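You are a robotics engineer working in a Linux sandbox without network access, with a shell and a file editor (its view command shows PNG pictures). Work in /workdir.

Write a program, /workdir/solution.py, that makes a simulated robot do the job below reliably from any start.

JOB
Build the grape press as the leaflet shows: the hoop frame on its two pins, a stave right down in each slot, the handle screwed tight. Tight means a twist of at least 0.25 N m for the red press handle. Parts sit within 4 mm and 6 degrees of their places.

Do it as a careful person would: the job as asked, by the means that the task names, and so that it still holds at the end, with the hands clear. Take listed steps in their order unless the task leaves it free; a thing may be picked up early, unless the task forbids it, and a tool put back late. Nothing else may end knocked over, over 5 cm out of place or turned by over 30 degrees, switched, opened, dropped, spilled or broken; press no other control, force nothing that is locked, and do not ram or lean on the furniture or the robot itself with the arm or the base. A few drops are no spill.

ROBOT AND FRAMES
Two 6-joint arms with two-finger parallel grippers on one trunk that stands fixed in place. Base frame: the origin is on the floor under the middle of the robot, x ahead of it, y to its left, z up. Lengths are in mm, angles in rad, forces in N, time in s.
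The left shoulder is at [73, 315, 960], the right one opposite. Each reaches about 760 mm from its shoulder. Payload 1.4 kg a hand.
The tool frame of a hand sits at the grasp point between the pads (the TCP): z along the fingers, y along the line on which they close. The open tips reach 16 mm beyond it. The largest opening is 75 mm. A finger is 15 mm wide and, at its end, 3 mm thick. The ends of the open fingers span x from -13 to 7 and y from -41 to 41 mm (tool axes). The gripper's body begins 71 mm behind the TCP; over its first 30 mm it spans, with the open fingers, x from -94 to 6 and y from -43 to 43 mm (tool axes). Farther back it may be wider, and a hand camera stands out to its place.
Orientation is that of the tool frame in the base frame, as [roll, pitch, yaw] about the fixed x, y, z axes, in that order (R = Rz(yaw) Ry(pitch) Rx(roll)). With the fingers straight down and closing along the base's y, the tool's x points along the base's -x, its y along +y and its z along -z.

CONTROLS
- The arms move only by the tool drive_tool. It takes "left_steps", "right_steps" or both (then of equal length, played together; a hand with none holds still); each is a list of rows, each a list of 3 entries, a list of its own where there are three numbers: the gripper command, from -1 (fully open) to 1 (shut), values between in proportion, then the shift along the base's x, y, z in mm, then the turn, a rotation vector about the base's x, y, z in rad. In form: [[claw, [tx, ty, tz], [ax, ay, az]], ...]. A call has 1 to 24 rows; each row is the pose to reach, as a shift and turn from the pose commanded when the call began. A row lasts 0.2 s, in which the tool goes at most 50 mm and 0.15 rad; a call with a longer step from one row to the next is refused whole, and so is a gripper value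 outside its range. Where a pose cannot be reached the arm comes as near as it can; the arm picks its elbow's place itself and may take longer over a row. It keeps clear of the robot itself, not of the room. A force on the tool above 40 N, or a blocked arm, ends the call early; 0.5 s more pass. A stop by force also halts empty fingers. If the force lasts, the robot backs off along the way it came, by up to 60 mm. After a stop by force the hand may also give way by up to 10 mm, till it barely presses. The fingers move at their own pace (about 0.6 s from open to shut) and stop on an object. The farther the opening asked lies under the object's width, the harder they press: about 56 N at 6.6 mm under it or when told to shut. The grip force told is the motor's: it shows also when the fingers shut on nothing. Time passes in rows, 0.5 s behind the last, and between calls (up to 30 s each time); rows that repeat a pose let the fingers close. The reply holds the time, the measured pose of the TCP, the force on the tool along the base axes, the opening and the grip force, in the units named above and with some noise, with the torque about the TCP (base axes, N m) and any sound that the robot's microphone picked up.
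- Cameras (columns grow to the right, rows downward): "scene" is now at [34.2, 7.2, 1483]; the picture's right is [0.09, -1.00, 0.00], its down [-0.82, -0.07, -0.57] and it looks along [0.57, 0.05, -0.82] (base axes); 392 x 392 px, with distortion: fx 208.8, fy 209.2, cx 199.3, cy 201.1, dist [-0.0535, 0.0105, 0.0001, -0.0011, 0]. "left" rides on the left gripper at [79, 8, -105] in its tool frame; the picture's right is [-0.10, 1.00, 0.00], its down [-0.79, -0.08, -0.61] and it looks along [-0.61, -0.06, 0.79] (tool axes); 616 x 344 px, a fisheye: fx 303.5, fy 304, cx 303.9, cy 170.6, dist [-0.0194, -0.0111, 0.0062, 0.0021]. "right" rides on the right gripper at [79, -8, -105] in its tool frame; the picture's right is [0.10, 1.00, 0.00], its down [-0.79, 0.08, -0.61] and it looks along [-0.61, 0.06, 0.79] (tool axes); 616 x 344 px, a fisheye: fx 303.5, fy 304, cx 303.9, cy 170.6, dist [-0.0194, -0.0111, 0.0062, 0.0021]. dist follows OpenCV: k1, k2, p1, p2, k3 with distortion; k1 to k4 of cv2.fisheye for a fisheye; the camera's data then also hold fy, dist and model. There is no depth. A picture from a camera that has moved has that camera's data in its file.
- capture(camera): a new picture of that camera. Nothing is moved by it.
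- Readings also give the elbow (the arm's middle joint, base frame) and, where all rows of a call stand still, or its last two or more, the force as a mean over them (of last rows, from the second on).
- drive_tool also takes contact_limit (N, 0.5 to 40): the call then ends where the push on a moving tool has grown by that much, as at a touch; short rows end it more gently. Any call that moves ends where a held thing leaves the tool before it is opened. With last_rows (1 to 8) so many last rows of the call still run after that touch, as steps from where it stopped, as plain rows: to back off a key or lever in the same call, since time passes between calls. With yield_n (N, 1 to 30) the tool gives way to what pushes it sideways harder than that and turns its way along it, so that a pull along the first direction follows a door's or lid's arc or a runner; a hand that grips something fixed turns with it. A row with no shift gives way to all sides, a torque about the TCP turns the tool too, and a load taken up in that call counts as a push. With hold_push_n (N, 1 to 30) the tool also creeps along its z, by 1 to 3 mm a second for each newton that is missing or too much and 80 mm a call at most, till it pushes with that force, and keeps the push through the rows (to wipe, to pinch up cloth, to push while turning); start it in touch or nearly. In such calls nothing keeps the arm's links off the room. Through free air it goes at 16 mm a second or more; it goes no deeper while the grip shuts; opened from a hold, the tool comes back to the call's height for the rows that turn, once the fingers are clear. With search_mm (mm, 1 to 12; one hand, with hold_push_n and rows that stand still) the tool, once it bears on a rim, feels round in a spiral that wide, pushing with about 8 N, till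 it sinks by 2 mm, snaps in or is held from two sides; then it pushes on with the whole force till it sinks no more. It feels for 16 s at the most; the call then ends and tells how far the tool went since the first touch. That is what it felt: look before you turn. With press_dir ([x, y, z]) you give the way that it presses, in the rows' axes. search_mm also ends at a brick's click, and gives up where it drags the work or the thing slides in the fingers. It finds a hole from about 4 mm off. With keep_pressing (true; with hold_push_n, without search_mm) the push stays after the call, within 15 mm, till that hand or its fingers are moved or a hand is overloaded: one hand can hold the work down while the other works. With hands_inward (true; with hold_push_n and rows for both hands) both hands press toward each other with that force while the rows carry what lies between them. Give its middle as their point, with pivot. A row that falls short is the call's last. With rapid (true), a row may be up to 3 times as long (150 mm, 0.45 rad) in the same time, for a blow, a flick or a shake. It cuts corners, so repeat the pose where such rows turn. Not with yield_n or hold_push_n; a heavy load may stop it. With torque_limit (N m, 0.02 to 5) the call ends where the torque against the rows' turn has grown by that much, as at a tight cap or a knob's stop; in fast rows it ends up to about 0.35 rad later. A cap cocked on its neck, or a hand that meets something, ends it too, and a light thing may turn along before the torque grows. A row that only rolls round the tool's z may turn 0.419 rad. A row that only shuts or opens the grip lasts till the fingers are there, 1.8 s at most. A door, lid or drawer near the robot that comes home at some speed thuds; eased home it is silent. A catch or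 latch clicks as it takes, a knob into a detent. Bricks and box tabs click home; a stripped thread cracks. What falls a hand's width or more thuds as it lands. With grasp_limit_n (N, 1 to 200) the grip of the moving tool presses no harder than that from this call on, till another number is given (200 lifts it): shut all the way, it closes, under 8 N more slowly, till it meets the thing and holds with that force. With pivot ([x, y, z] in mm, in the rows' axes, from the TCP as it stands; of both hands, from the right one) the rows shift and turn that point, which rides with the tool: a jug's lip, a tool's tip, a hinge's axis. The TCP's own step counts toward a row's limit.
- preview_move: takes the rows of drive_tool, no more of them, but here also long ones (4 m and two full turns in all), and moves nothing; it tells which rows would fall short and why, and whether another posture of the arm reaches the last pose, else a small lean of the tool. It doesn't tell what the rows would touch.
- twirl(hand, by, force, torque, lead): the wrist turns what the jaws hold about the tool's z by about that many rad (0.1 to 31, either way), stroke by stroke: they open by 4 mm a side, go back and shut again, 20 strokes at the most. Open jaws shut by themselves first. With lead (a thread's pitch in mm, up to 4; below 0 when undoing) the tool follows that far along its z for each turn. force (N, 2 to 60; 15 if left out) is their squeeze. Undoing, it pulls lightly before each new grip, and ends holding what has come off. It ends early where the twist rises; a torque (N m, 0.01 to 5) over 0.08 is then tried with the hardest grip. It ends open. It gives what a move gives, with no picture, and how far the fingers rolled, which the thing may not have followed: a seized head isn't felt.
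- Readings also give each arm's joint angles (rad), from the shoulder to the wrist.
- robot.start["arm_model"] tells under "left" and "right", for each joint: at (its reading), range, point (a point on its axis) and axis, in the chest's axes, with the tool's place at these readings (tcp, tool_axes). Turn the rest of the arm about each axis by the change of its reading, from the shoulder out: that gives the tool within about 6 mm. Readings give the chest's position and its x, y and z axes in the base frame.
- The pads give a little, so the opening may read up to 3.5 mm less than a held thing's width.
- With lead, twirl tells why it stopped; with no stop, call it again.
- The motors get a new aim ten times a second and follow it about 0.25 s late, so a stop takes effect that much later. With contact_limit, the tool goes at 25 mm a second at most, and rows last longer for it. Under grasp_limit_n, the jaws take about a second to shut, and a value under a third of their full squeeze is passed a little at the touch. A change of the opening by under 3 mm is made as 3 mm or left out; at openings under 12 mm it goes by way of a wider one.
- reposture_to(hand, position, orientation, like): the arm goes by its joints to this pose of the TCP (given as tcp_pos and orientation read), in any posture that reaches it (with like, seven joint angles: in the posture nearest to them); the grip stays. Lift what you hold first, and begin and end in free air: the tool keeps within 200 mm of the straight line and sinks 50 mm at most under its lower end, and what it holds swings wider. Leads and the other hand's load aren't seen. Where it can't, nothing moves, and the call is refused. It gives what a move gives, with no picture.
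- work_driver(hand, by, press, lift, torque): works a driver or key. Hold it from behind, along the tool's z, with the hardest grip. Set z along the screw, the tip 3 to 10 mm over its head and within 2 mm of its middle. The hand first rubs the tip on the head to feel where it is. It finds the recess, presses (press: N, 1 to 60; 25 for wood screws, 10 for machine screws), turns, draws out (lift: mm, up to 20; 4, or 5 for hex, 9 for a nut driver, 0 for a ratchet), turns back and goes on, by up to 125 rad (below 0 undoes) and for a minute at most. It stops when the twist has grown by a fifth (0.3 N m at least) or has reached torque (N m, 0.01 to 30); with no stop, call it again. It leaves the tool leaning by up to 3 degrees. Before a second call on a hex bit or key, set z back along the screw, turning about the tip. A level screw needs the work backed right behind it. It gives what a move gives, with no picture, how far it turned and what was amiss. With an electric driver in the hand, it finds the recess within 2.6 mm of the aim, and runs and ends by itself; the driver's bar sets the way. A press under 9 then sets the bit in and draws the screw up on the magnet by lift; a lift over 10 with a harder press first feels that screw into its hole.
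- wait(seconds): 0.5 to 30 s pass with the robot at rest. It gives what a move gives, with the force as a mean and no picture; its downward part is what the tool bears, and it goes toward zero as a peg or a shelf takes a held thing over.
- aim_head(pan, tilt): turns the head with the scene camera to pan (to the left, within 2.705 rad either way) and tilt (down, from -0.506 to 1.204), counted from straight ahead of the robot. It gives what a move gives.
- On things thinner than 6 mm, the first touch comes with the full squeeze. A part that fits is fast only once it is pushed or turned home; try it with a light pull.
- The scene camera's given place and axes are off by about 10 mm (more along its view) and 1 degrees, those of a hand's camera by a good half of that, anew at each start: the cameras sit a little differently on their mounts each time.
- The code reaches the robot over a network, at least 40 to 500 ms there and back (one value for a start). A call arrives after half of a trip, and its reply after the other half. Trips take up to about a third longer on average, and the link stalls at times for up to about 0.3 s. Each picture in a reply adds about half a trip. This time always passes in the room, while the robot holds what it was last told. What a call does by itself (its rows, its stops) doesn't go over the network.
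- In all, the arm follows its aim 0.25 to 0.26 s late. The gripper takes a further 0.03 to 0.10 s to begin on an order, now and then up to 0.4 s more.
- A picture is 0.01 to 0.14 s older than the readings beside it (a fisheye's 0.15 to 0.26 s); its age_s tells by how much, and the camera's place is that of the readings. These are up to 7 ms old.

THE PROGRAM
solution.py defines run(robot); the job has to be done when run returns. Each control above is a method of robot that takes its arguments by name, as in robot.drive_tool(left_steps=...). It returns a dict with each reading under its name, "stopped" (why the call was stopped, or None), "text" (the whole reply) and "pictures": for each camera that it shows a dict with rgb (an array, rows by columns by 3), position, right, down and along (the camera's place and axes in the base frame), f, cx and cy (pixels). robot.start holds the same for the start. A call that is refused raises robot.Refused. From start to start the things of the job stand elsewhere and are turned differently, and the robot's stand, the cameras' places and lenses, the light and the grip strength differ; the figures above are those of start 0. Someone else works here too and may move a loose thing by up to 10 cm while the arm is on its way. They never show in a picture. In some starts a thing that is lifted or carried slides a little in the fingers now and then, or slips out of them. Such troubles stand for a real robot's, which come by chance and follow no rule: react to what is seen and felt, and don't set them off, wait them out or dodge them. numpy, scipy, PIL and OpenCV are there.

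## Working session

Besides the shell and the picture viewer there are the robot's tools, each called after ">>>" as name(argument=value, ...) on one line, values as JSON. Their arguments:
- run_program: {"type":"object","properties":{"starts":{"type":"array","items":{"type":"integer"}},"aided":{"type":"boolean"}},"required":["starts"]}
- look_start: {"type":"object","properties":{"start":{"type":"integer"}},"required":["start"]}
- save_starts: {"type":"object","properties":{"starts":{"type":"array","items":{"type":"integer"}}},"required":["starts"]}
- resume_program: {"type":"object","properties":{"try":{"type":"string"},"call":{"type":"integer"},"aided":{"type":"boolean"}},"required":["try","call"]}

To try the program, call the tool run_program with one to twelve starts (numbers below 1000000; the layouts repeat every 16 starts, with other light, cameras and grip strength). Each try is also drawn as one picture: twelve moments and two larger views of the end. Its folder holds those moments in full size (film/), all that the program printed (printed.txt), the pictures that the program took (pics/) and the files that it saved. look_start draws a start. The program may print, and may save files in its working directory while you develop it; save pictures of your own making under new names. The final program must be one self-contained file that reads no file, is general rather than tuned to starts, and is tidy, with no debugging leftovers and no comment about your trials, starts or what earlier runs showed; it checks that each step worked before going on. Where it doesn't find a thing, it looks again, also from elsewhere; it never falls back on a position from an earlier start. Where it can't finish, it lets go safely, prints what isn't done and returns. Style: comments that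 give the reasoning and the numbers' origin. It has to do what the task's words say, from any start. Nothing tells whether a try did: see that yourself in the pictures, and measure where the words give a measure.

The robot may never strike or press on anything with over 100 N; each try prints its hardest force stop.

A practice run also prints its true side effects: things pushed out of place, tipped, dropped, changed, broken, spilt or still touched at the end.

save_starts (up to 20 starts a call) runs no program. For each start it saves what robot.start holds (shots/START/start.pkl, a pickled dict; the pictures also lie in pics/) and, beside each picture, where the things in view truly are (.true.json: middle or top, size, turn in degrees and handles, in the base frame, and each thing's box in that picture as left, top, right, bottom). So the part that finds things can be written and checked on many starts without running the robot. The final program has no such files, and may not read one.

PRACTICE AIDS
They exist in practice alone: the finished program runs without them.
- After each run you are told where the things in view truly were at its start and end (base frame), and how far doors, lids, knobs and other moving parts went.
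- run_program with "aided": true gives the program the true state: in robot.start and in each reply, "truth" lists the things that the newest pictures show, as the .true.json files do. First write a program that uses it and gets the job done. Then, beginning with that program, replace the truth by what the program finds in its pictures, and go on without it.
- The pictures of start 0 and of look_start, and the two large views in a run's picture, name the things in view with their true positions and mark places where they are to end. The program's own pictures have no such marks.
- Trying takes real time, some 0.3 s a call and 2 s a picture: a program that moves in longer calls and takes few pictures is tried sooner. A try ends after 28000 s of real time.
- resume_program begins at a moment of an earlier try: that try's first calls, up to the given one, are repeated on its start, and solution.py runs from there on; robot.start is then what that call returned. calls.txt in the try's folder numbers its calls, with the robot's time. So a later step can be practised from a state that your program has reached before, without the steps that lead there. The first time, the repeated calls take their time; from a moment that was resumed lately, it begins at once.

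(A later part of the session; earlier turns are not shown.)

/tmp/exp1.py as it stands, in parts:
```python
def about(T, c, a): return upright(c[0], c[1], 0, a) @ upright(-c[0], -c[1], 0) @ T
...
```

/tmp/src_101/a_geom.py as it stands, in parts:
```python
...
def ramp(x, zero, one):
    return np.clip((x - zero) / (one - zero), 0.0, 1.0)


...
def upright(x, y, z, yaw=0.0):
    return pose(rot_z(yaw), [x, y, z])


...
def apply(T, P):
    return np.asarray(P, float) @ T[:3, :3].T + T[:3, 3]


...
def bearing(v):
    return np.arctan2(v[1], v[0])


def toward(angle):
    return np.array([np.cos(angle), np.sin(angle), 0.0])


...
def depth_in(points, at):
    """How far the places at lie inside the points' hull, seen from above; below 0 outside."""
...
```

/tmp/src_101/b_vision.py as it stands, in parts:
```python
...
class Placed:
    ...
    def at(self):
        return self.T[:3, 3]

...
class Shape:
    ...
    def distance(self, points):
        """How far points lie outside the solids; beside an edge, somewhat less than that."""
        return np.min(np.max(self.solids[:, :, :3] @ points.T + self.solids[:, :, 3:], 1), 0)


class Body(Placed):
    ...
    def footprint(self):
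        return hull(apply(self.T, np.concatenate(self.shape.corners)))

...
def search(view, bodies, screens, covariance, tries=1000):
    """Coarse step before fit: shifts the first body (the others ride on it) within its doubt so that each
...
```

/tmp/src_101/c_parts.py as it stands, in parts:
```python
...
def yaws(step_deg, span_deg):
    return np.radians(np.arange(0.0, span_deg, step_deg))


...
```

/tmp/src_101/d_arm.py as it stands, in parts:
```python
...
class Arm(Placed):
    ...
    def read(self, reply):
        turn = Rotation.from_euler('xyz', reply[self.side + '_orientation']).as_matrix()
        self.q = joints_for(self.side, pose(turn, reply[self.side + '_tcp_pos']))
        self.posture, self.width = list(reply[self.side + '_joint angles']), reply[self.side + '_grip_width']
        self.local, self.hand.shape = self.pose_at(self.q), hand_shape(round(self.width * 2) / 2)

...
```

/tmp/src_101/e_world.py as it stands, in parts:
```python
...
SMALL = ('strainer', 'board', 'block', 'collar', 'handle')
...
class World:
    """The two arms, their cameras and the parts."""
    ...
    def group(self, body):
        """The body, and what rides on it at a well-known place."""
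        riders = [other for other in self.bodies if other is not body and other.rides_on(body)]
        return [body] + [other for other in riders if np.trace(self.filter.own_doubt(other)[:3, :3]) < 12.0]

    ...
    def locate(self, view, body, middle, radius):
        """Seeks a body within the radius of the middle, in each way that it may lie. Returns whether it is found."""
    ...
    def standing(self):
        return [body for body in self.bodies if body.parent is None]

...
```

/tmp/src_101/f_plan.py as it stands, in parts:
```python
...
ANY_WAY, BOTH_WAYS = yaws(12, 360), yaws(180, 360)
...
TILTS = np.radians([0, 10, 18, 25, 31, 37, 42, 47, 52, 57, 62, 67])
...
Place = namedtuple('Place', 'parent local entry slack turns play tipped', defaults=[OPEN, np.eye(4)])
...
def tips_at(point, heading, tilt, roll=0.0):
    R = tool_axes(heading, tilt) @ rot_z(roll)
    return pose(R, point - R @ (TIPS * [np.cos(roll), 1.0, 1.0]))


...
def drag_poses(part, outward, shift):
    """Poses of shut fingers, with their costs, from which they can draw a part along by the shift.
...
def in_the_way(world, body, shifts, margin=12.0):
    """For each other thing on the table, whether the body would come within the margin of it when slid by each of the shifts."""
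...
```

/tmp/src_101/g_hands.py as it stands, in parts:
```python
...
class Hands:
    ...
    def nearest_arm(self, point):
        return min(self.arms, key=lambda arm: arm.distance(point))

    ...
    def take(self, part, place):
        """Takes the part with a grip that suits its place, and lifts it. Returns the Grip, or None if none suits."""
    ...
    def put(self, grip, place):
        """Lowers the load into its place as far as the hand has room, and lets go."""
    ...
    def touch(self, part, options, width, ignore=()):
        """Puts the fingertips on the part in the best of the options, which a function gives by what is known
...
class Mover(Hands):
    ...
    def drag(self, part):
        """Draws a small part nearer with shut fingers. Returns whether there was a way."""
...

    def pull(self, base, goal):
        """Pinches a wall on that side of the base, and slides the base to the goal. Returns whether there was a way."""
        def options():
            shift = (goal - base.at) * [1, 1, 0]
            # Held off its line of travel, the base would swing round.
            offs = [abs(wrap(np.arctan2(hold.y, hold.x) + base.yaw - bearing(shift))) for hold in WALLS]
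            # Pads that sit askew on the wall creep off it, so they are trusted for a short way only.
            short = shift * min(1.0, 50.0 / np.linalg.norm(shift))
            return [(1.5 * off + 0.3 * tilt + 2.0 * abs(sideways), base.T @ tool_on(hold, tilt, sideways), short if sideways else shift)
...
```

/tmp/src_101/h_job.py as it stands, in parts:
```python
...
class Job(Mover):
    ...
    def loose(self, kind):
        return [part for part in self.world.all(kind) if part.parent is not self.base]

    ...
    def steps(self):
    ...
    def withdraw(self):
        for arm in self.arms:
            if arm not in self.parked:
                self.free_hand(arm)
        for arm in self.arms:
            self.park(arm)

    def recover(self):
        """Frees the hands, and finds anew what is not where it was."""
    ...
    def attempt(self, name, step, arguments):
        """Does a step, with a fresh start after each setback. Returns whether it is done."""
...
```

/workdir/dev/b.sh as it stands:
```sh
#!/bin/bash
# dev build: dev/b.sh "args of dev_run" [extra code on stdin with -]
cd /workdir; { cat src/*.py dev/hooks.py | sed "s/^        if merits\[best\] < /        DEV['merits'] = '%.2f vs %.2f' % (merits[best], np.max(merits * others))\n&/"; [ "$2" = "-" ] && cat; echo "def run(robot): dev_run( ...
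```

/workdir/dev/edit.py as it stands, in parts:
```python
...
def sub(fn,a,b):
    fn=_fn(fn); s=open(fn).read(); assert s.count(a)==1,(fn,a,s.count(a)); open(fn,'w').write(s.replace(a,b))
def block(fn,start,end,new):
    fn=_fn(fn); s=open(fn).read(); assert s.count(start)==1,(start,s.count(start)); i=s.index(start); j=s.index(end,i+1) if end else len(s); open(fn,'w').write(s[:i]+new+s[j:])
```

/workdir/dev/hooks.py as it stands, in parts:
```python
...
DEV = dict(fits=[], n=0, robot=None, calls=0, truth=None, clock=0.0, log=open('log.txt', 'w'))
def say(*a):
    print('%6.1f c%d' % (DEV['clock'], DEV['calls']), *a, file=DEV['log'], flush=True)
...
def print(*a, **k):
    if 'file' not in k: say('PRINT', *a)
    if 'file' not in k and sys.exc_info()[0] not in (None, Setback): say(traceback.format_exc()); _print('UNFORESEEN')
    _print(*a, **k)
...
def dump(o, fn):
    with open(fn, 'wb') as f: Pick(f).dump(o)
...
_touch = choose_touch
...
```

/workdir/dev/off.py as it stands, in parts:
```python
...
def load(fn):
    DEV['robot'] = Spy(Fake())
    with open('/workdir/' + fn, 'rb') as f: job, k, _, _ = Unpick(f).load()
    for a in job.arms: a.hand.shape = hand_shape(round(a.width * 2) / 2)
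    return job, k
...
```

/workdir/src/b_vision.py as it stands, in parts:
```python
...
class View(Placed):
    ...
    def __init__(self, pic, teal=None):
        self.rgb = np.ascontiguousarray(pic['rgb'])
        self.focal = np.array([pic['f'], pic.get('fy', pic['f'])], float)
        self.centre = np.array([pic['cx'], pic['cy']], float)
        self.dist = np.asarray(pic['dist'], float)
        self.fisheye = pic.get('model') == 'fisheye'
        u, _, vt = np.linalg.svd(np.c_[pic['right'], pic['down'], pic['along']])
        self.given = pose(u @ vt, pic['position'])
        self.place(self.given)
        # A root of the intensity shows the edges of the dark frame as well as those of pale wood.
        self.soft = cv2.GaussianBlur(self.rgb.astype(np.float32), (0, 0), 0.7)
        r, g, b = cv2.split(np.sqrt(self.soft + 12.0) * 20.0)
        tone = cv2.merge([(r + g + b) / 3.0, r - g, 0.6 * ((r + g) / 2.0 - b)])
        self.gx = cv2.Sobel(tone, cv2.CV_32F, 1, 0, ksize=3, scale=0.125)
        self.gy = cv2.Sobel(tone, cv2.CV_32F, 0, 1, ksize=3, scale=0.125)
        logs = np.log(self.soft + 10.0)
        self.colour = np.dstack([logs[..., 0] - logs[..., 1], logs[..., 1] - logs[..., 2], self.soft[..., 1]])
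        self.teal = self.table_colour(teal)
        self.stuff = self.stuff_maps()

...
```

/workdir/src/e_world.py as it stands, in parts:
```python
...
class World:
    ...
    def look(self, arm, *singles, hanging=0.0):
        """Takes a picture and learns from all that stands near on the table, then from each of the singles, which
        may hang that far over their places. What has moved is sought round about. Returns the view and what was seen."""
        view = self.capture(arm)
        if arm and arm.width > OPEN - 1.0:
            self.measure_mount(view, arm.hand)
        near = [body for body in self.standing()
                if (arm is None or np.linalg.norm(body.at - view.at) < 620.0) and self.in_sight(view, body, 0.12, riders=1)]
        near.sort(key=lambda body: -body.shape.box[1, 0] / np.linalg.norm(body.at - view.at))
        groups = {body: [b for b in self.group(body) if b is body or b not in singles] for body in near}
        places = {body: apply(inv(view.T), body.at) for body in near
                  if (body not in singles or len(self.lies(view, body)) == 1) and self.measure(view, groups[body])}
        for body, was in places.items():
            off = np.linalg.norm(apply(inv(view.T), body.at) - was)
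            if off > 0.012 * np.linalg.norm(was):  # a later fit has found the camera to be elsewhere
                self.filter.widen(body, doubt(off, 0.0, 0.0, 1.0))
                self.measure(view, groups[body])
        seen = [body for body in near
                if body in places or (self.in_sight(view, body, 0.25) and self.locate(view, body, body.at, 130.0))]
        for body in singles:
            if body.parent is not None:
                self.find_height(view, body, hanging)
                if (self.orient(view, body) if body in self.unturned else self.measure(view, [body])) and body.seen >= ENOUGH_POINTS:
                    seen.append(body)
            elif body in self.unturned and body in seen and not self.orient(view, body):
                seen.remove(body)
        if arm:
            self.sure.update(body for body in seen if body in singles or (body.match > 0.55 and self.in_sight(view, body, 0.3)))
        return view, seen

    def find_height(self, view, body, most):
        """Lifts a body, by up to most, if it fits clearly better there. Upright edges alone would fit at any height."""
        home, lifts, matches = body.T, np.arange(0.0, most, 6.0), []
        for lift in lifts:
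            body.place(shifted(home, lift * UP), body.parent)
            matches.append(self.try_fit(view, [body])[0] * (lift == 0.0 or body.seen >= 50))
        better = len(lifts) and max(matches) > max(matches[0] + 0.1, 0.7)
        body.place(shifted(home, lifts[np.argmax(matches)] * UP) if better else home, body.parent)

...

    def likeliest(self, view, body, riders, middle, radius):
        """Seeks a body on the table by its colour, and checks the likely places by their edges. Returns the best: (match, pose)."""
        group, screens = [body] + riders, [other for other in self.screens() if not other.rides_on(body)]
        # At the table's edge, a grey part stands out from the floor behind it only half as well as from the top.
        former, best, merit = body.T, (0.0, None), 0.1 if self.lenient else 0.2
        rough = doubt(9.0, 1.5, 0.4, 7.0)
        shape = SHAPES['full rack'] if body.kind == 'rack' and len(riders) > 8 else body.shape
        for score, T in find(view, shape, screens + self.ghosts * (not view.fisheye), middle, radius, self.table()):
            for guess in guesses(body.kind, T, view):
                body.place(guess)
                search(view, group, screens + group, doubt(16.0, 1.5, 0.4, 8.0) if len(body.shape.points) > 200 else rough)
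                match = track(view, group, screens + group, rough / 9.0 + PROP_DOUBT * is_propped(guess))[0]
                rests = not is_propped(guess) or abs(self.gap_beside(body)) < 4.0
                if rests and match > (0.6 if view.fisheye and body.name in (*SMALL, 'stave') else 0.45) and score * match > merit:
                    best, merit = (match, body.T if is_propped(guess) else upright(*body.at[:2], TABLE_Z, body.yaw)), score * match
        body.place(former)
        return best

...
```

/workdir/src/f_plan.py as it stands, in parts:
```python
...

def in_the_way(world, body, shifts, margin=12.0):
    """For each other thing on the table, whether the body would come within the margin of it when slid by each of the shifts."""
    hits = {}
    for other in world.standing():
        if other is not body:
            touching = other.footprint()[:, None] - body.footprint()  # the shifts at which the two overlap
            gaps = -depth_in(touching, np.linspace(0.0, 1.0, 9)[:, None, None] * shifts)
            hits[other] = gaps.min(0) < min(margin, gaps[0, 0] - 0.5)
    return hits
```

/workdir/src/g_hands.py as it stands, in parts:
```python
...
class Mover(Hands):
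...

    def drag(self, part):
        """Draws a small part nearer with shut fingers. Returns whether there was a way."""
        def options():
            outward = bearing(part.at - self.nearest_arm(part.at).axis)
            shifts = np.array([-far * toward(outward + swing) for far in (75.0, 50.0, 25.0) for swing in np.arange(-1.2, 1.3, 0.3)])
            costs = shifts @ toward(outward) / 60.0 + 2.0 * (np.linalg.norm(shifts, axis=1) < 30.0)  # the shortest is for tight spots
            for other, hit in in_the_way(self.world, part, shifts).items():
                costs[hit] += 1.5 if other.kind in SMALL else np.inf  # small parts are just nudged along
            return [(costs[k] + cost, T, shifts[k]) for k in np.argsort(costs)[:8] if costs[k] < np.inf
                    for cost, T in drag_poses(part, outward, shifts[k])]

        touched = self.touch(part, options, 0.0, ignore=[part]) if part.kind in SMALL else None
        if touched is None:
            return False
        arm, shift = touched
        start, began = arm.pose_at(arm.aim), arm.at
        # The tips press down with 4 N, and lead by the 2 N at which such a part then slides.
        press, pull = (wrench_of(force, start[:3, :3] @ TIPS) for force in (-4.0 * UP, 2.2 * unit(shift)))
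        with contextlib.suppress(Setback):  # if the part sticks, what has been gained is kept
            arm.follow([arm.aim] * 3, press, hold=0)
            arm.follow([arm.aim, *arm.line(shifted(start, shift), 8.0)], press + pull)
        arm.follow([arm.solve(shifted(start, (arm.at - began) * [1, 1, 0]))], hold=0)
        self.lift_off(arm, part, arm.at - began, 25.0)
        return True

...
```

```bash
cd /workdir && grep -n "def hand_spheres" -A32 src/*.py | cut -d- -f3- | cut -c1-190; grep -n "^class Shape" -A75 src/*.py | cut -d- -f3- | cut -c1-190; grep -n "'block'" src/c_parts.py
```

```text
src/c_parts.py:194:def hand_spheres(width):
    """Rows of x, y, z and radius that wrap the hand, for keeping it clear of things."""
    rows = []
    for z in np.r_[16.0, np.arange(11.0, -70.0, -7.0)]:
        thickness, back = (np.interp(-z, -FINGER[:, 0], FINGER[:, k]) for k in (1, 2))
        rows += [[x, side * (width / 2 + t), z, 0.0] for x in np.linspace(7.0, back, int((7.0 - back) / 8.0) + 2)
                 for side in (-1, 1) for t in (0.0, thickness)]
    # The gripper's body as the task gives it, and somewhat wider farther back; the camera (a 30 mm cube) on its arm.
    for z, half in ((-69.0, 38.0), (-81.0, 40.0), (-93.0, 42.0), (-110.0, 44.0), (-130.0, 40.0)):
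        rows += [[x, y, z, 8.0] for x in np.linspace(-86.0, -2.0, 9) for y in np.linspace(-half, half, 9)
                 if z > -70.0 or x in (-86.0, -2.0) or abs(y) == half]
    rows += [[86.0, y, -115.0, 23.0] for y in (-8.0, 8.0)] + [[x, 0.0, -135.0, 18.0] for x in (15.0, 35.0, 55.0)]
    return np.array(rows + [[*WRIST, 45.0]])
src/b_vision.py:149:class Shape:
    """A part as the camera sees it: sharp edges, outlines of round stretches, and convex solids that hide."""
    SPACING = 3.0  # mm between the points that stand for an edge
    PLANES = 12    # faces of each solid; fewer are padded

    def __init__(self, stuff, levels=None, turns=(0.0,), crowded=False):
        """For find: two heights at which the footprint shows, the yaws to try, and whether it stands among others."""
        self.stuff, self.levels, self.turns, self.crowded = stuff, levels, turns, crowded
        self.points, self.tangents = np.zeros((0, 3)), np.zeros((0, 3))
        self.rounds, self.balls = [], []
        self.solids, self.corners = np.zeros((0, self.PLANES + 2, 4)), []

    def line(self, a, b):
        a, b = np.asarray(a, float), np.asarray(b, float)
        n = max(1, int(np.linalg.norm(b - a) / self.SPACING + 0.37))
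        self.points = np.r_[self.points, a + (b - a) * ((np.arange(n) + 0.5) / n)[:, None]]
        self.tangents = np.r_[self.tangents, np.tile(unit(b - a), (n, 1))]

    def loop(self, corners):
        for a, b in zip(corners, np.roll(corners, -1, 0)):
            self.line(a, b)

    def circle(self, r, z, at=(0.0, 0.0), start=0.0, end=2 * np.pi):
        n = max(10, int((end - start) * r / self.SPACING + 0.37))
        a = start + (np.arange(n) + 0.5) * (end - start) / n
        self.points = np.r_[self.points, np.c_[at[0] + r * np.cos(a), at[1] + r * np.sin(a), np.full(n, z)]]
        self.tangents = np.r_[self.tangents, np.c_[-np.sin(a), np.cos(a), np.zeros(n)]]

    def solid(self, corners):
        self.corners.append(np.asarray(corners, float))
        self.box = np.array([extreme(np.concatenate(self.corners), 0) for extreme in (np.min, np.max)])
        planes = ConvexHull(self.corners[-1]).equations
        planes = planes[np.unique(np.round(planes * [50, 50, 50, 1] + 0.123), axis=0, return_index=True)[1]]
        self.solids = np.r_[self.solids, np.resize(planes, (1, self.PLANES + 2, 4))]

    def prism(self, outline, z0, z1, edges=True):
        low, high = (np.c_[outline, np.full(len(outline), z)] for z in (z0, z1))
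        self.solid(np.r_[low, high])
        if edges:
            self.loop(low)
            self.loop(high)
            for a, b in zip(low, high):
                self.line(a, b)

    def cone(self, r0, z0, r1, z1, at=(0.0, 0.0), rims=(True, True), hides=True):
        """An upright cylinder or cone."""
        self.rounds.append((np.array([at[0], at[1], z0]), np.array([at[0], at[1], z1]), r0, r1))
        for wanted, r, z in zip(rims, (r0, r1), (z0, z1)):
            if wanted:
                self.circle(r, z, at)
        if hides:
            a = np.arange(self.PLANES) * 2 * np.pi / self.PLANES
            self.solid(np.concatenate([np.c_[at[0] + r * np.cos(a), at[1] + r * np.sin(a), np.full(len(a), z)]
                                       for r, z in ((r0, z0), (r1, z1))]))

    def resting(self, R):
        """The pose at which the shape, so turned, touches the level z = 0 with its middle over the origin."""
        corners = np.concatenate(self.corners) @ R.T
        return pose(R, -np.r_[corners.mean(0)[:2], corners[:, 2].min()])

    def laid(self, R, levels, turns=(0.0,)):
        """The shape of the part when it rests so turned."""
        shape, T = Shape(self.stuff, levels, turns), self.resting(R)
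        shape.points, shape.tangents = apply(T, self.points), self.tangents @ R.T
        shape.rounds = [(apply(T, a), apply(T, b), r0, r1) for a, b, r0, r1 in self.rounds]
        shape.balls = [(apply(T, middle), r) for middle, r in self.balls]
        for corners in self.corners:
            shape.solid(apply(T, corners))
        return shape

    def edges_from(self, eye):
        """Edge points and their directions for a camera at eye (in the shape's own frame)."""
        points, tangents = [self.points], [self.tangents]
        for a, b, r0, r1 in self.rounds:
            length = np.linalg.norm(b - a)
            axis = (b - a) / length
16:WEIGHTS = {'strainer': 1.0, 'board': 1.3, 'block': 0.4, 'frame': 4.0, 'stave': 0.2, 'collar': 1.4, 'handle': 1.2}
154:SHAPES = {'base': base_shape(), 'frame': frame_shape(), 'block': block_shape(), 'collar': collar_shape(),
```

```bash
cd /workdir && grep -n "def depth_in" -A10 src/a_geom.py; grep -n "def footprint" -A4 src/*.py; grep -n "def yaws" -A4 src/*.py; cat dev/edit.py; cat dev/dr.sh
python - <<'E'
import glob,re,numpy as np
# at which distance from the arm, and in which step, did drags happen in the logged runs
rows=[]
for f in sorted(glob.glob('/workdir/runs/*/log.txt')):
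    if int(f.split('/')[-2][:3])<55: continue
    step=None
    for l in open(f):
        if '=====' in l: step=l.split('=====')[1].strip()
        m=re.search(r"touch \('(\w+)', array\(\[(.*?)\]\), 'tilt (\d+)', array\(\[(.*?)\]\)",l)
        if m:
            p=np.array(eval(m.group(2)));s=np.array(eval(m.group(4)))
            n=np.linalg.norm(s)
            if min(abs(n-25),abs(n-50),abs(n-75))<.15:
                rows.append((round(np.hypot(p[0]-60,abs(p[1])-300)),step,f.split('/')[-2]))
print(len(rows)); print(sorted(rows)[:25])
E
```

```text
116:def depth_in(points, at):
117-    """How far the places at lie inside the points' hull, seen from above; below 0 outside."""
118-    corners = hull(points)
119-    sides, to = np.roll(corners, -1, 0) - corners, np.asarray(at)[..., None, :2] - corners
120-    inward = np.min((to[..., 1] * sides[:, 0] - to[..., 0] * sides[:, 1]) / np.linalg.norm(sides, axis=1), -1)
121-    along = np.clip(np.sum(to * sides, -1) / np.sum(sides ** 2, 1), 0.0, 1.0)
122-    return np.where(inward > 0.0, inward, -np.linalg.norm(to - along[..., None] * sides, axis=-1).min(-1))
123-
124-
125-def tool_axes(heading, tilt):
126-    """Fingers that lean from straight down by tilt, tips toward the heading, and close level across it.
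src/b_vision.py:275:    def footprint(self):
src/b_vision.py-276-        return hull(apply(self.T, np.concatenate(self.shape.corners)))
src/b_vision.py-277-
src/b_vision.py-278-    def outline(self, view):
src/b_vision.py-279-        """The pixels of the body's solids, each as a convex polygon."""
src/c_parts.py:27:def yaws(step_deg, span_deg):
src/c_parts.py-28-    return np.radians(np.arange(0.0, span_deg, step_deg))
src/c_parts.py-29-
src/c_parts.py-30-
src/c_parts.py-31-def with_spout(shape):
import os; os.chdir('/workdir')
def _fn(fn): return fn if '/' in fn else 'src/'+[f for f in os.listdir('src') if f.startswith(fn)][0]
def sub(fn,a,b):
    fn=_fn(fn); s=open(fn).read(); assert s.count(a)==1,(fn,a,s.count(a)); open(fn,'w').write(s.replace(a,b))
def block(fn,start,end,new):
    fn=_fn(fn); s=open(fn).read(); assert s.count(start)==1,(start,s.count(start)); i=s.index(start); j=s.index(end,i+1) if end else len(s); open(fn,'w').write(s[:i]+new+s[j:])
#!/bin/bash
# dev/dr.sh N... : dry runs on two cores, summary only; details in /tmp/d1.txt /tmp/d2.txt
cd /workdir; A=(); B=(); i=0; for s in "$@"; do if ((i++ % 2)); then A+=($s); else B+=($s); fi; done
python dev/dry.py "${A[@]}" > /tmp/d1.txt 2>&1 & python dev/dry.py "${B[@]}" > /tmp/d2.txt 2>&1; wait
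cat /tmp/d1.txt /tmp/d2.txt | sort -n | awk '{n=0;w=0;t=0; for(i=1;i<=NF;i++){if($i~/!!|LIMIT|Error/)n++; if($i~/NOW|BAD/)w++; if($i~/>T/)t++}; printf "%s:%s b%d nw%d r%d %s | ", $1,$2,n,w,t,$NF}'; echo
98
[(459, '1 base', '075_start237'), (463, '1 base', '099_start365'), (464, '1 base', '056_start189'), (467, '1 base', '064_start221'), (467, '1 base', '082_start285'), (470, '1 base', '062_start205'), (508, '1 base', '076_start251'), (517, '6 block 3', '056_start177'), (520, '6 block 3', '062_start204'), (521, '6 block 3', '078_start257'), (528, '1 base', '056_start177'), (528, '6 block 3', '056_start179'), (529, '1 base', '061_start193'), (529, '6 block 3', '061_start195'), (531, '1 base', '082_start289'), (531, '6 block 3', '062_start209'), (535, '6 block 3', '062_start211'), (535, '6 block 3', '078_start259'), (536, '6 block 3', '064_start227'), (537, '6 block 3', '082_start289'), (538, '6 block 3', '076_start243'), (538, '6 block 3', '082_start275'), (538, '6 block 3', '083_start291'), (541, '6 block 3', '099_start371'), (545, '1 base', '064_start225')]
```

```bash
cd /workdir && python - <<'E'
exec(open('/workdir/dev/edit.py').read())
block('f','def in_the_way(',None,'''def in_the_way(world, body, shifts, margin=12.0):
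    """For each other thing on the table, whether the body would come within the margin of it when slid by each of the shifts."""
    gaps = world.gaps_to_others(body, np.linspace(0.0, 1.0, 9)[:, None, None] * shifts)
    return {other: along.min(0) < min(margin, along[0, 0] - 0.5) for other, along in gaps.items()}
''')
sub('e','''                seen.remove(body)
        if arm:
            self.sure.update(''','''                seen.remove(body)
        doubles = self.tell_apart(view, seen, singles)
        seen = [body for body in seen if body not in doubles]
        self.sure -= doubles
        if arm:
            self.sure.update(''')
sub('e','''    def find_height(self''','''    def tell_apart(self, view, seen, singles):
        """Where two blocks seem to overlap, one has been fitted to the edges of the other, and is sought round about.
        Returns those that are not found."""
        blocks = sorted((body for body in self.standing() if body.kind == 'block'), key=lambda body: (body in seen, body in singles, body.match))

        def overlap(body, other):
            return other in seen and self.gaps_to_others(body)[other] < -12.0  # a good fit errs by 2 mm

        return {body for body, other in itertools.combinations(blocks, 2)
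                if overlap(body, other) and (not self.locate(view, body, body.at, 130.0) or overlap(body, other))}

    def find_height(self''')
sub('e','''    def likeliest(self''','''    def gaps_to_others(self, body, shifts=np.zeros(3)):
        """For each other thing on the table, the gap to the body as seen from above, were that slid by each of the shifts."""
        return {other: -depth_in(other.footprint()[:, None] - body.footprint(), shifts) for other in self.standing() if other is not body}

    def likeliest(self''')
block('g','    def drag(self, part):',"        touched = self.touch(part, options, 0.0, ignore=[part]) if",'''    def drag(self, part):
        """Draws a small part nearer with shut fingers, or away from a close neighbour. Returns whether there was a way."""
        def options():
            world, arm = self.world, self.nearest_arm(part.at)
            outward = bearing(part.at - arm.axis)
            # A finger needs up to 20 mm beside a part, and parts are gripped well up to about 520 mm from the arm.
            hemmed_in = min(world.gaps_to_others(part).values()) < 20.0 and arm.distance(part.at) < 540.0
            swings = yaws(15, 360) if hemmed_in else np.arange(-1.2, 1.3, 0.3)
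            shifts = np.array([-far * toward(outward + swing) for far in (75.0, 50.0, 25.0) for swing in swings])
            costs = 2.0 * (np.linalg.norm(shifts, axis=1) < 30.0)  # the shortest is for tight spots
            if hemmed_in:
                gaps = np.min([*world.gaps_to_others(part, shifts).values()], 0)
                costs += 1.5 * ramp(gaps, 45.0, 0.0) + ramp(arm.distance(part.at + shifts), 480.0, 580.0)
            else:
                costs += shifts @ toward(outward) / 60.0
            for other, moves in {part: True, **in_the_way(world, part, shifts)}.items():
                stays_on = depth_in(self.top, other.at + shifts) > min(20.0, depth_in(self.top, other.at))
                costs += np.where(moves, np.where(stays_on & (other.kind in SMALL), 1.5, np.inf), 0.0)  # small parts are just nudged along
            return [(costs[k] + cost, T, shifts[k]) for k in np.argsort(costs)[:8] if costs[k] < np.inf
                    for cost, T in drag_poses(part, outward, shifts[k])]

''')
E
grep -n "def ramp" -A4 src/a_geom.py; ls -d runs/*/ck04.pkl | tail -40 | tr '\n' ' '; diff -r src /tmp/src_101 | grep -c '^[<>]'
```

```text
40:def ramp(x, zero, one):
41-    return np.clip((x - zero) / (one - zero), 0.0, 1.0)
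42-
43-
44-def rot_x(a):
runs/078_start261/ck04.pkl runs/078_start262/ck04.pkl runs/081_start265/ck04.pkl runs/082_start275/ck04.pkl runs/082_start276/ck04.pkl runs/082_start277/ck04.pkl runs/082_start278/ck04.pkl runs/082_start279/ck04.pkl runs/082_start280/ck04.pkl runs/082_start281/ck04.pkl runs/082_start282/ck04.pkl runs/082_start283/ck04.pkl runs/082_start284/ck04.pkl runs/082_start285/ck04.pkl runs/082_start289/ck04.pkl runs/083_start286/ck04.pkl runs/083_start287/ck04.pkl runs/083_start288/ck04.pkl runs/083_start290/ck04.pkl runs/083_start291/ck04.pkl runs/083_start292/ck04.pkl runs/083_start293/ck04.pkl runs/083_start294/ck04.pkl runs/083_start295/ck04.pkl runs/083_start296/ck04.pkl runs/083_start297/ck04.pkl runs/083_start299/ck04.pkl runs/095_start334/ck04.pkl runs/095_start347/ck04.pkl runs/099_start364/ck04.pkl runs/099_start365/ck04.pkl runs/099_start366/ck04.pkl runs/099_start367/ck04.pkl runs/099_start368/ck04.pkl runs/099_start370/ck04.pkl runs/099_start371/ck04.pkl runs/099_start372/ck04.pkl runs/099_start373/ck04.pkl runs/099_start374/ck04.pkl runs/099_start375/ck04.pkl 49
```

```bash
cd /workdir && python - <<'E'
import json,re
d=json.load(open('/workdir/runs/102_start394/pics/000_scene.json')); print(d['position'])
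old=open('/tmp/src_101/g_hands.py').read(); i=old.index('    def drag(self, part):'); j=old.index('    def pull(self')
olddrag=''.join(l[4:] if l.strip() else l for l in old[i:j].splitlines(True)).replace('def drag(','def old_drag(')
open('/workdir/dev/prov.txt','w').write(olddrag+'''
POS394 = %r
_ta = World.tell_apart
def tell_apart(self, view, seen, singles):
    B = [b for b in self.standing() if b.kind == 'block']
    for a, b in itertools.combinations(B, 2):
        g = self.gaps_to_others(a)[b]
        if g < 20: say('  BLOCKGAP %%.1f' %% g, a.at[:2], b.at[:2], '%%.2f %%.2f' %% (a.match, b.match), 'DOUBLE' * int(g < -12))
    r = _ta(self, view, seen, singles)
    if r: say('  NOT TOLD APART')
    return r
World.tell_apart = tell_apart
def provoke(job):
    w = job.world
    if np.abs(np.array(w.robot.start['pictures']['scene']['position']) - POS394).max() < 0.2:
        def once(part):
            del job.drag; say('OLD DRAG'); return old_drag(job, part)
        job.drag = once; return
    for A, B in sorted(itertools.permutations(job.loose('block'), 2), key=lambda p: job.nearest_arm(p[1].at).distance(p[1].at)):
        for side in (1, -1):
            T = B.T @ upright(0, side * 56.0, 0, 0); old = A.T; A.place(T); g = w.gaps_to_others(A); A.place(old)
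            shift = -side * B.T[:3, 1] * 68
            if min(g.values()) < 16 or depth_in(job.top, T[:3, 3]) < 25 or depth_in(job.top, B.at + shift * .6) < 25: continue
            if any(h[0] for o, h in in_the_way(w, B, np.array([shift * .6]), 3.0).items() if o is not A and o.kind not in SMALL): continue
            place = Place(None, T, 30.0, 0.0, BOTH_WAYS); grip = job.take(A, place)
            if grip is None: continue
            job.put(grip, place)
            out = bearing(A.at - job.nearest_arm(A.at).axis)
            opts = lambda: [(tilt, tips_at(apply(A.T, [0, side * 32.0, 9.0]), out + swing, tilt), shift) for swing in (0, -.5, .5, -1, 1) for tilt in TILTS[:7]]
            t = job.touch; job.touch = lambda part, o, width, ignore=(): t(part, opts, width, ())
            try: say('PROVOKED', job.drag(A))
            except Setback as s: say('PROVOKE setback', s)
            del job.touch
            return
    say('NOT PROVOKED')
def rest(job):
    try: provoke(job)
    except Setback as s: say('PROVOKE failed', s); job.recover()
    for k in (4, 5, 6):
        say('=====', k)
        if 'drag' not in job.__dict__: dump((job, k, DEV['calls'], DEV['n']), 'ck%%02d.pkl' %% k)
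        if not job.attempt(*job.steps()[k]): break
    else: print('blocks done')
    job.withdraw()
''' % d['position'])
E
cat > /tmp/t1.py <<'E'
exec(open('/workdir/dev/off.py').read())
import glob
for r in ['099_start364','099_start370','099_start373','083_start299','082_start282']:
    job,k=load('runs/%s/ck04.pkl'%r); w=job.world; w.lean=.2
    B,A=sorted(job.loose('block'),key=lambda b: job.nearest_arm(b.at).distance(b.at))[:2]
    for side in (1,-1):
        A.place(B.T@upright(0,side*34.,0,0))
        if min(w.gaps_to_others(A).values())<-1: continue
        for P in (A,B):
            def touch(part,options,width,ignore=()):
                t=time.time(); c=_touch(w,options(),width,ignore); print(r,side,P.at[:2],'d %.0f'%job.nearest_arm(P.at).distance(P.at),'edge %.0f'%depth_in(job.top,P.at), c and (c[2][:2], 'gap after %.0f'%min(w.gaps_to_others(P,c[2]).values())),'%.1fs'%(time.time()-t))
            job.touch=touch; job.drag(P)
E
python /tmp/t1.py && dev/b.sh "last=3, then=rest" - < dev/prov.txt
```

```text
[31.0, -1.2, 1479.2]
099_start364 1 [ 366.8 -254.8] d 310 edge 89 (array([-40.1,  29.8]), 'gap after 49') 0.4s
099_start364 1 [ 397.7 -268.9] d 339 edge 120 (array([70.4, 26. ]), 'gap after 48') 0.5s
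099_start364 -1 [ 428.6 -283.1] d 369 edge 151 (array([ 22.7, -71.5]), 'gap after 50') 0.6s
099_start364 -1 [ 397.7 -268.9] d 339 edge 120 (array([-70.4, -26. ]), 'gap after 53') 1.4s
099_start370 1 [ 272.1 -157.8] d 255 edge -1 (array([74.8,  5. ]), 'gap after 7') 2.5s
099_start370 1 [ 306.1 -157.2] d 285 edge 33 (array([48.3, 13. ]), 'gap after 39') 1.5s
099_start370 -1 [ 340.1 -156.5] d 315 edge 67 (array([74.9, -3.8]), 'gap after 34') 0.2s
099_start370 -1 [ 306.1 -157.2] d 285 edge 33 (array([-13. ,  48.3]), 'gap after 12') 1.0s
099_start373 1 [ 332.7 -223.5] d 283 edge 11 (array([  0.6, -50. ]), 'gap after 11') 0.7s
099_start373 1 [ 365.7 -215.7] d 317 edge 44 (array([ 48.4, -12.6]), 'gap after 44') 0.3s
099_start373 -1 [ 398.8 -207.9] d 351 edge 77 (array([ 43.4, -24.8]), 'gap after 34') 0.2s
099_start373 -1 [ 365.7 -215.7] d 317 edge 44 (array([-12.6, -48.4]), 'gap after 23') 0.1s
083_start299 1 [ 394.7 -309.4] d 335 edge 13 (array([ 11.6, -48.6]), 'gap after -4') 0.5s
083_start299 1 [ 428.2 -303.9] d 368 edge 46 (array([43.6, 24.5]), 'gap after 47') 0.6s
083_start299 -1 [ 461.8 -298.4] d 402 edge 80 (array([24.8, 43.4]), 'gap after 29') 0.5s
083_start299 -1 [ 428.2 -303.9] d 368 edge 46 (array([-25.5, -43. ]), 'gap after 32') 0.4s
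082_start282 1 [ 330.7 -179.9] d 296 edge -10 (array([  7.8, -49.4]), 'gap after -9') 0.8s
082_start282 1 [ 364.7 -181.1] d 327 edge 24 (array([ 58.6, -46.9]), 'gap after 57') 0.3s
082_start282 -1 [ 398.6 -182.2] d 359 edge 58 (array([ 42.1, -62. ]), 'gap after 39') 0.2s
082_start282 -1 [ 364.7 -181.1] d 327 edge 24 (array([  5.5, -49.7]), 'gap after -7') 0.2s
```

```bash
cd /workdir && python - <<'E'
exec(open('/workdir/dev/edit.py').read())
sub('g',"costs += 1.5 * ramp(gaps, 45.0, 0.0) + ramp(arm.distance(part.at + shifts), 480.0, 580.0)",
"costs += np.where(gaps > 20.0, ramp(gaps, 45.0, 20.0), np.inf) + ramp(arm.distance(part.at + shifts), 430.0, 560.0)")
sub('g',"# A finger needs up to 20 mm beside a part, and parts are gripped well up to about 520 mm from the arm.","# A finger needs up to 20 mm beside a part. Beyond 540 mm from the arm, coming nearer matters more.")
E
python /tmp/t1.py && dev/b.sh "last=3, then=rest" - < dev/prov.txt
```

```text
099_start364 1 [ 366.8 -254.8] d 310 edge 89 (array([-40.1,  29.8]), 'gap after 49') 0.4s
099_start364 1 [ 397.7 -268.9] d 339 edge 120 (array([70.4, 26. ]), 'gap after 48') 0.6s
099_start364 -1 [ 428.6 -283.1] d 369 edge 151 (array([ 22.7, -71.5]), 'gap after 50') 0.7s
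099_start364 -1 [ 397.7 -268.9] d 339 edge 120 (array([-70.4, -26. ]), 'gap after 53') 1.4s
099_start370 1 [ 272.1 -157.8] d 255 edge -1 None 0.0s
099_start370 1 [ 306.1 -157.2] d 285 edge 33 (array([48.3, 13. ]), 'gap after 39') 1.5s
099_start370 -1 [ 340.1 -156.5] d 315 edge 67 (array([74.9, -3.8]), 'gap after 34') 0.2s
099_start370 -1 [ 306.1 -157.2] d 285 edge 33 None 0.0s
099_start373 1 [ 332.7 -223.5] d 283 edge 11 None 0.0s
099_start373 1 [ 365.7 -215.7] d 317 edge 44 (array([ 48.4, -12.6]), 'gap after 44') 0.3s
099_start373 -1 [ 398.8 -207.9] d 351 edge 77 (array([ 43.4, -24.8]), 'gap after 34') 0.2s
099_start373 -1 [ 365.7 -215.7] d 317 edge 44 (array([-12.6, -48.4]), 'gap after 23') 0.1s
083_start299 1 [ 394.7 -309.4] d 335 edge 13 None 0.0s
083_start299 1 [ 428.2 -303.9] d 368 edge 46 (array([43.6, 24.5]), 'gap after 47') 0.6s
083_start299 -1 [ 461.8 -298.4] d 402 edge 80 (array([24.8, 43.4]), 'gap after 29') 0.6s
083_start299 -1 [ 428.2 -303.9] d 368 edge 46 (array([-25.5, -43. ]), 'gap after 32') 0.6s
082_start282 1 [ 330.7 -179.9] d 296 edge -10 None 0.0s
082_start282 1 [ 364.7 -181.1] d 327 edge 24 (array([ 58.6, -46.9]), 'gap after 57') 0.3s
082_start282 -1 [ 398.6 -182.2] d 359 edge 58 (array([ 42.1, -62. ]), 'gap after 39') 0.2s
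082_start282 -1 [ 364.7 -181.1] d 327 edge 24 None 0.0s
```

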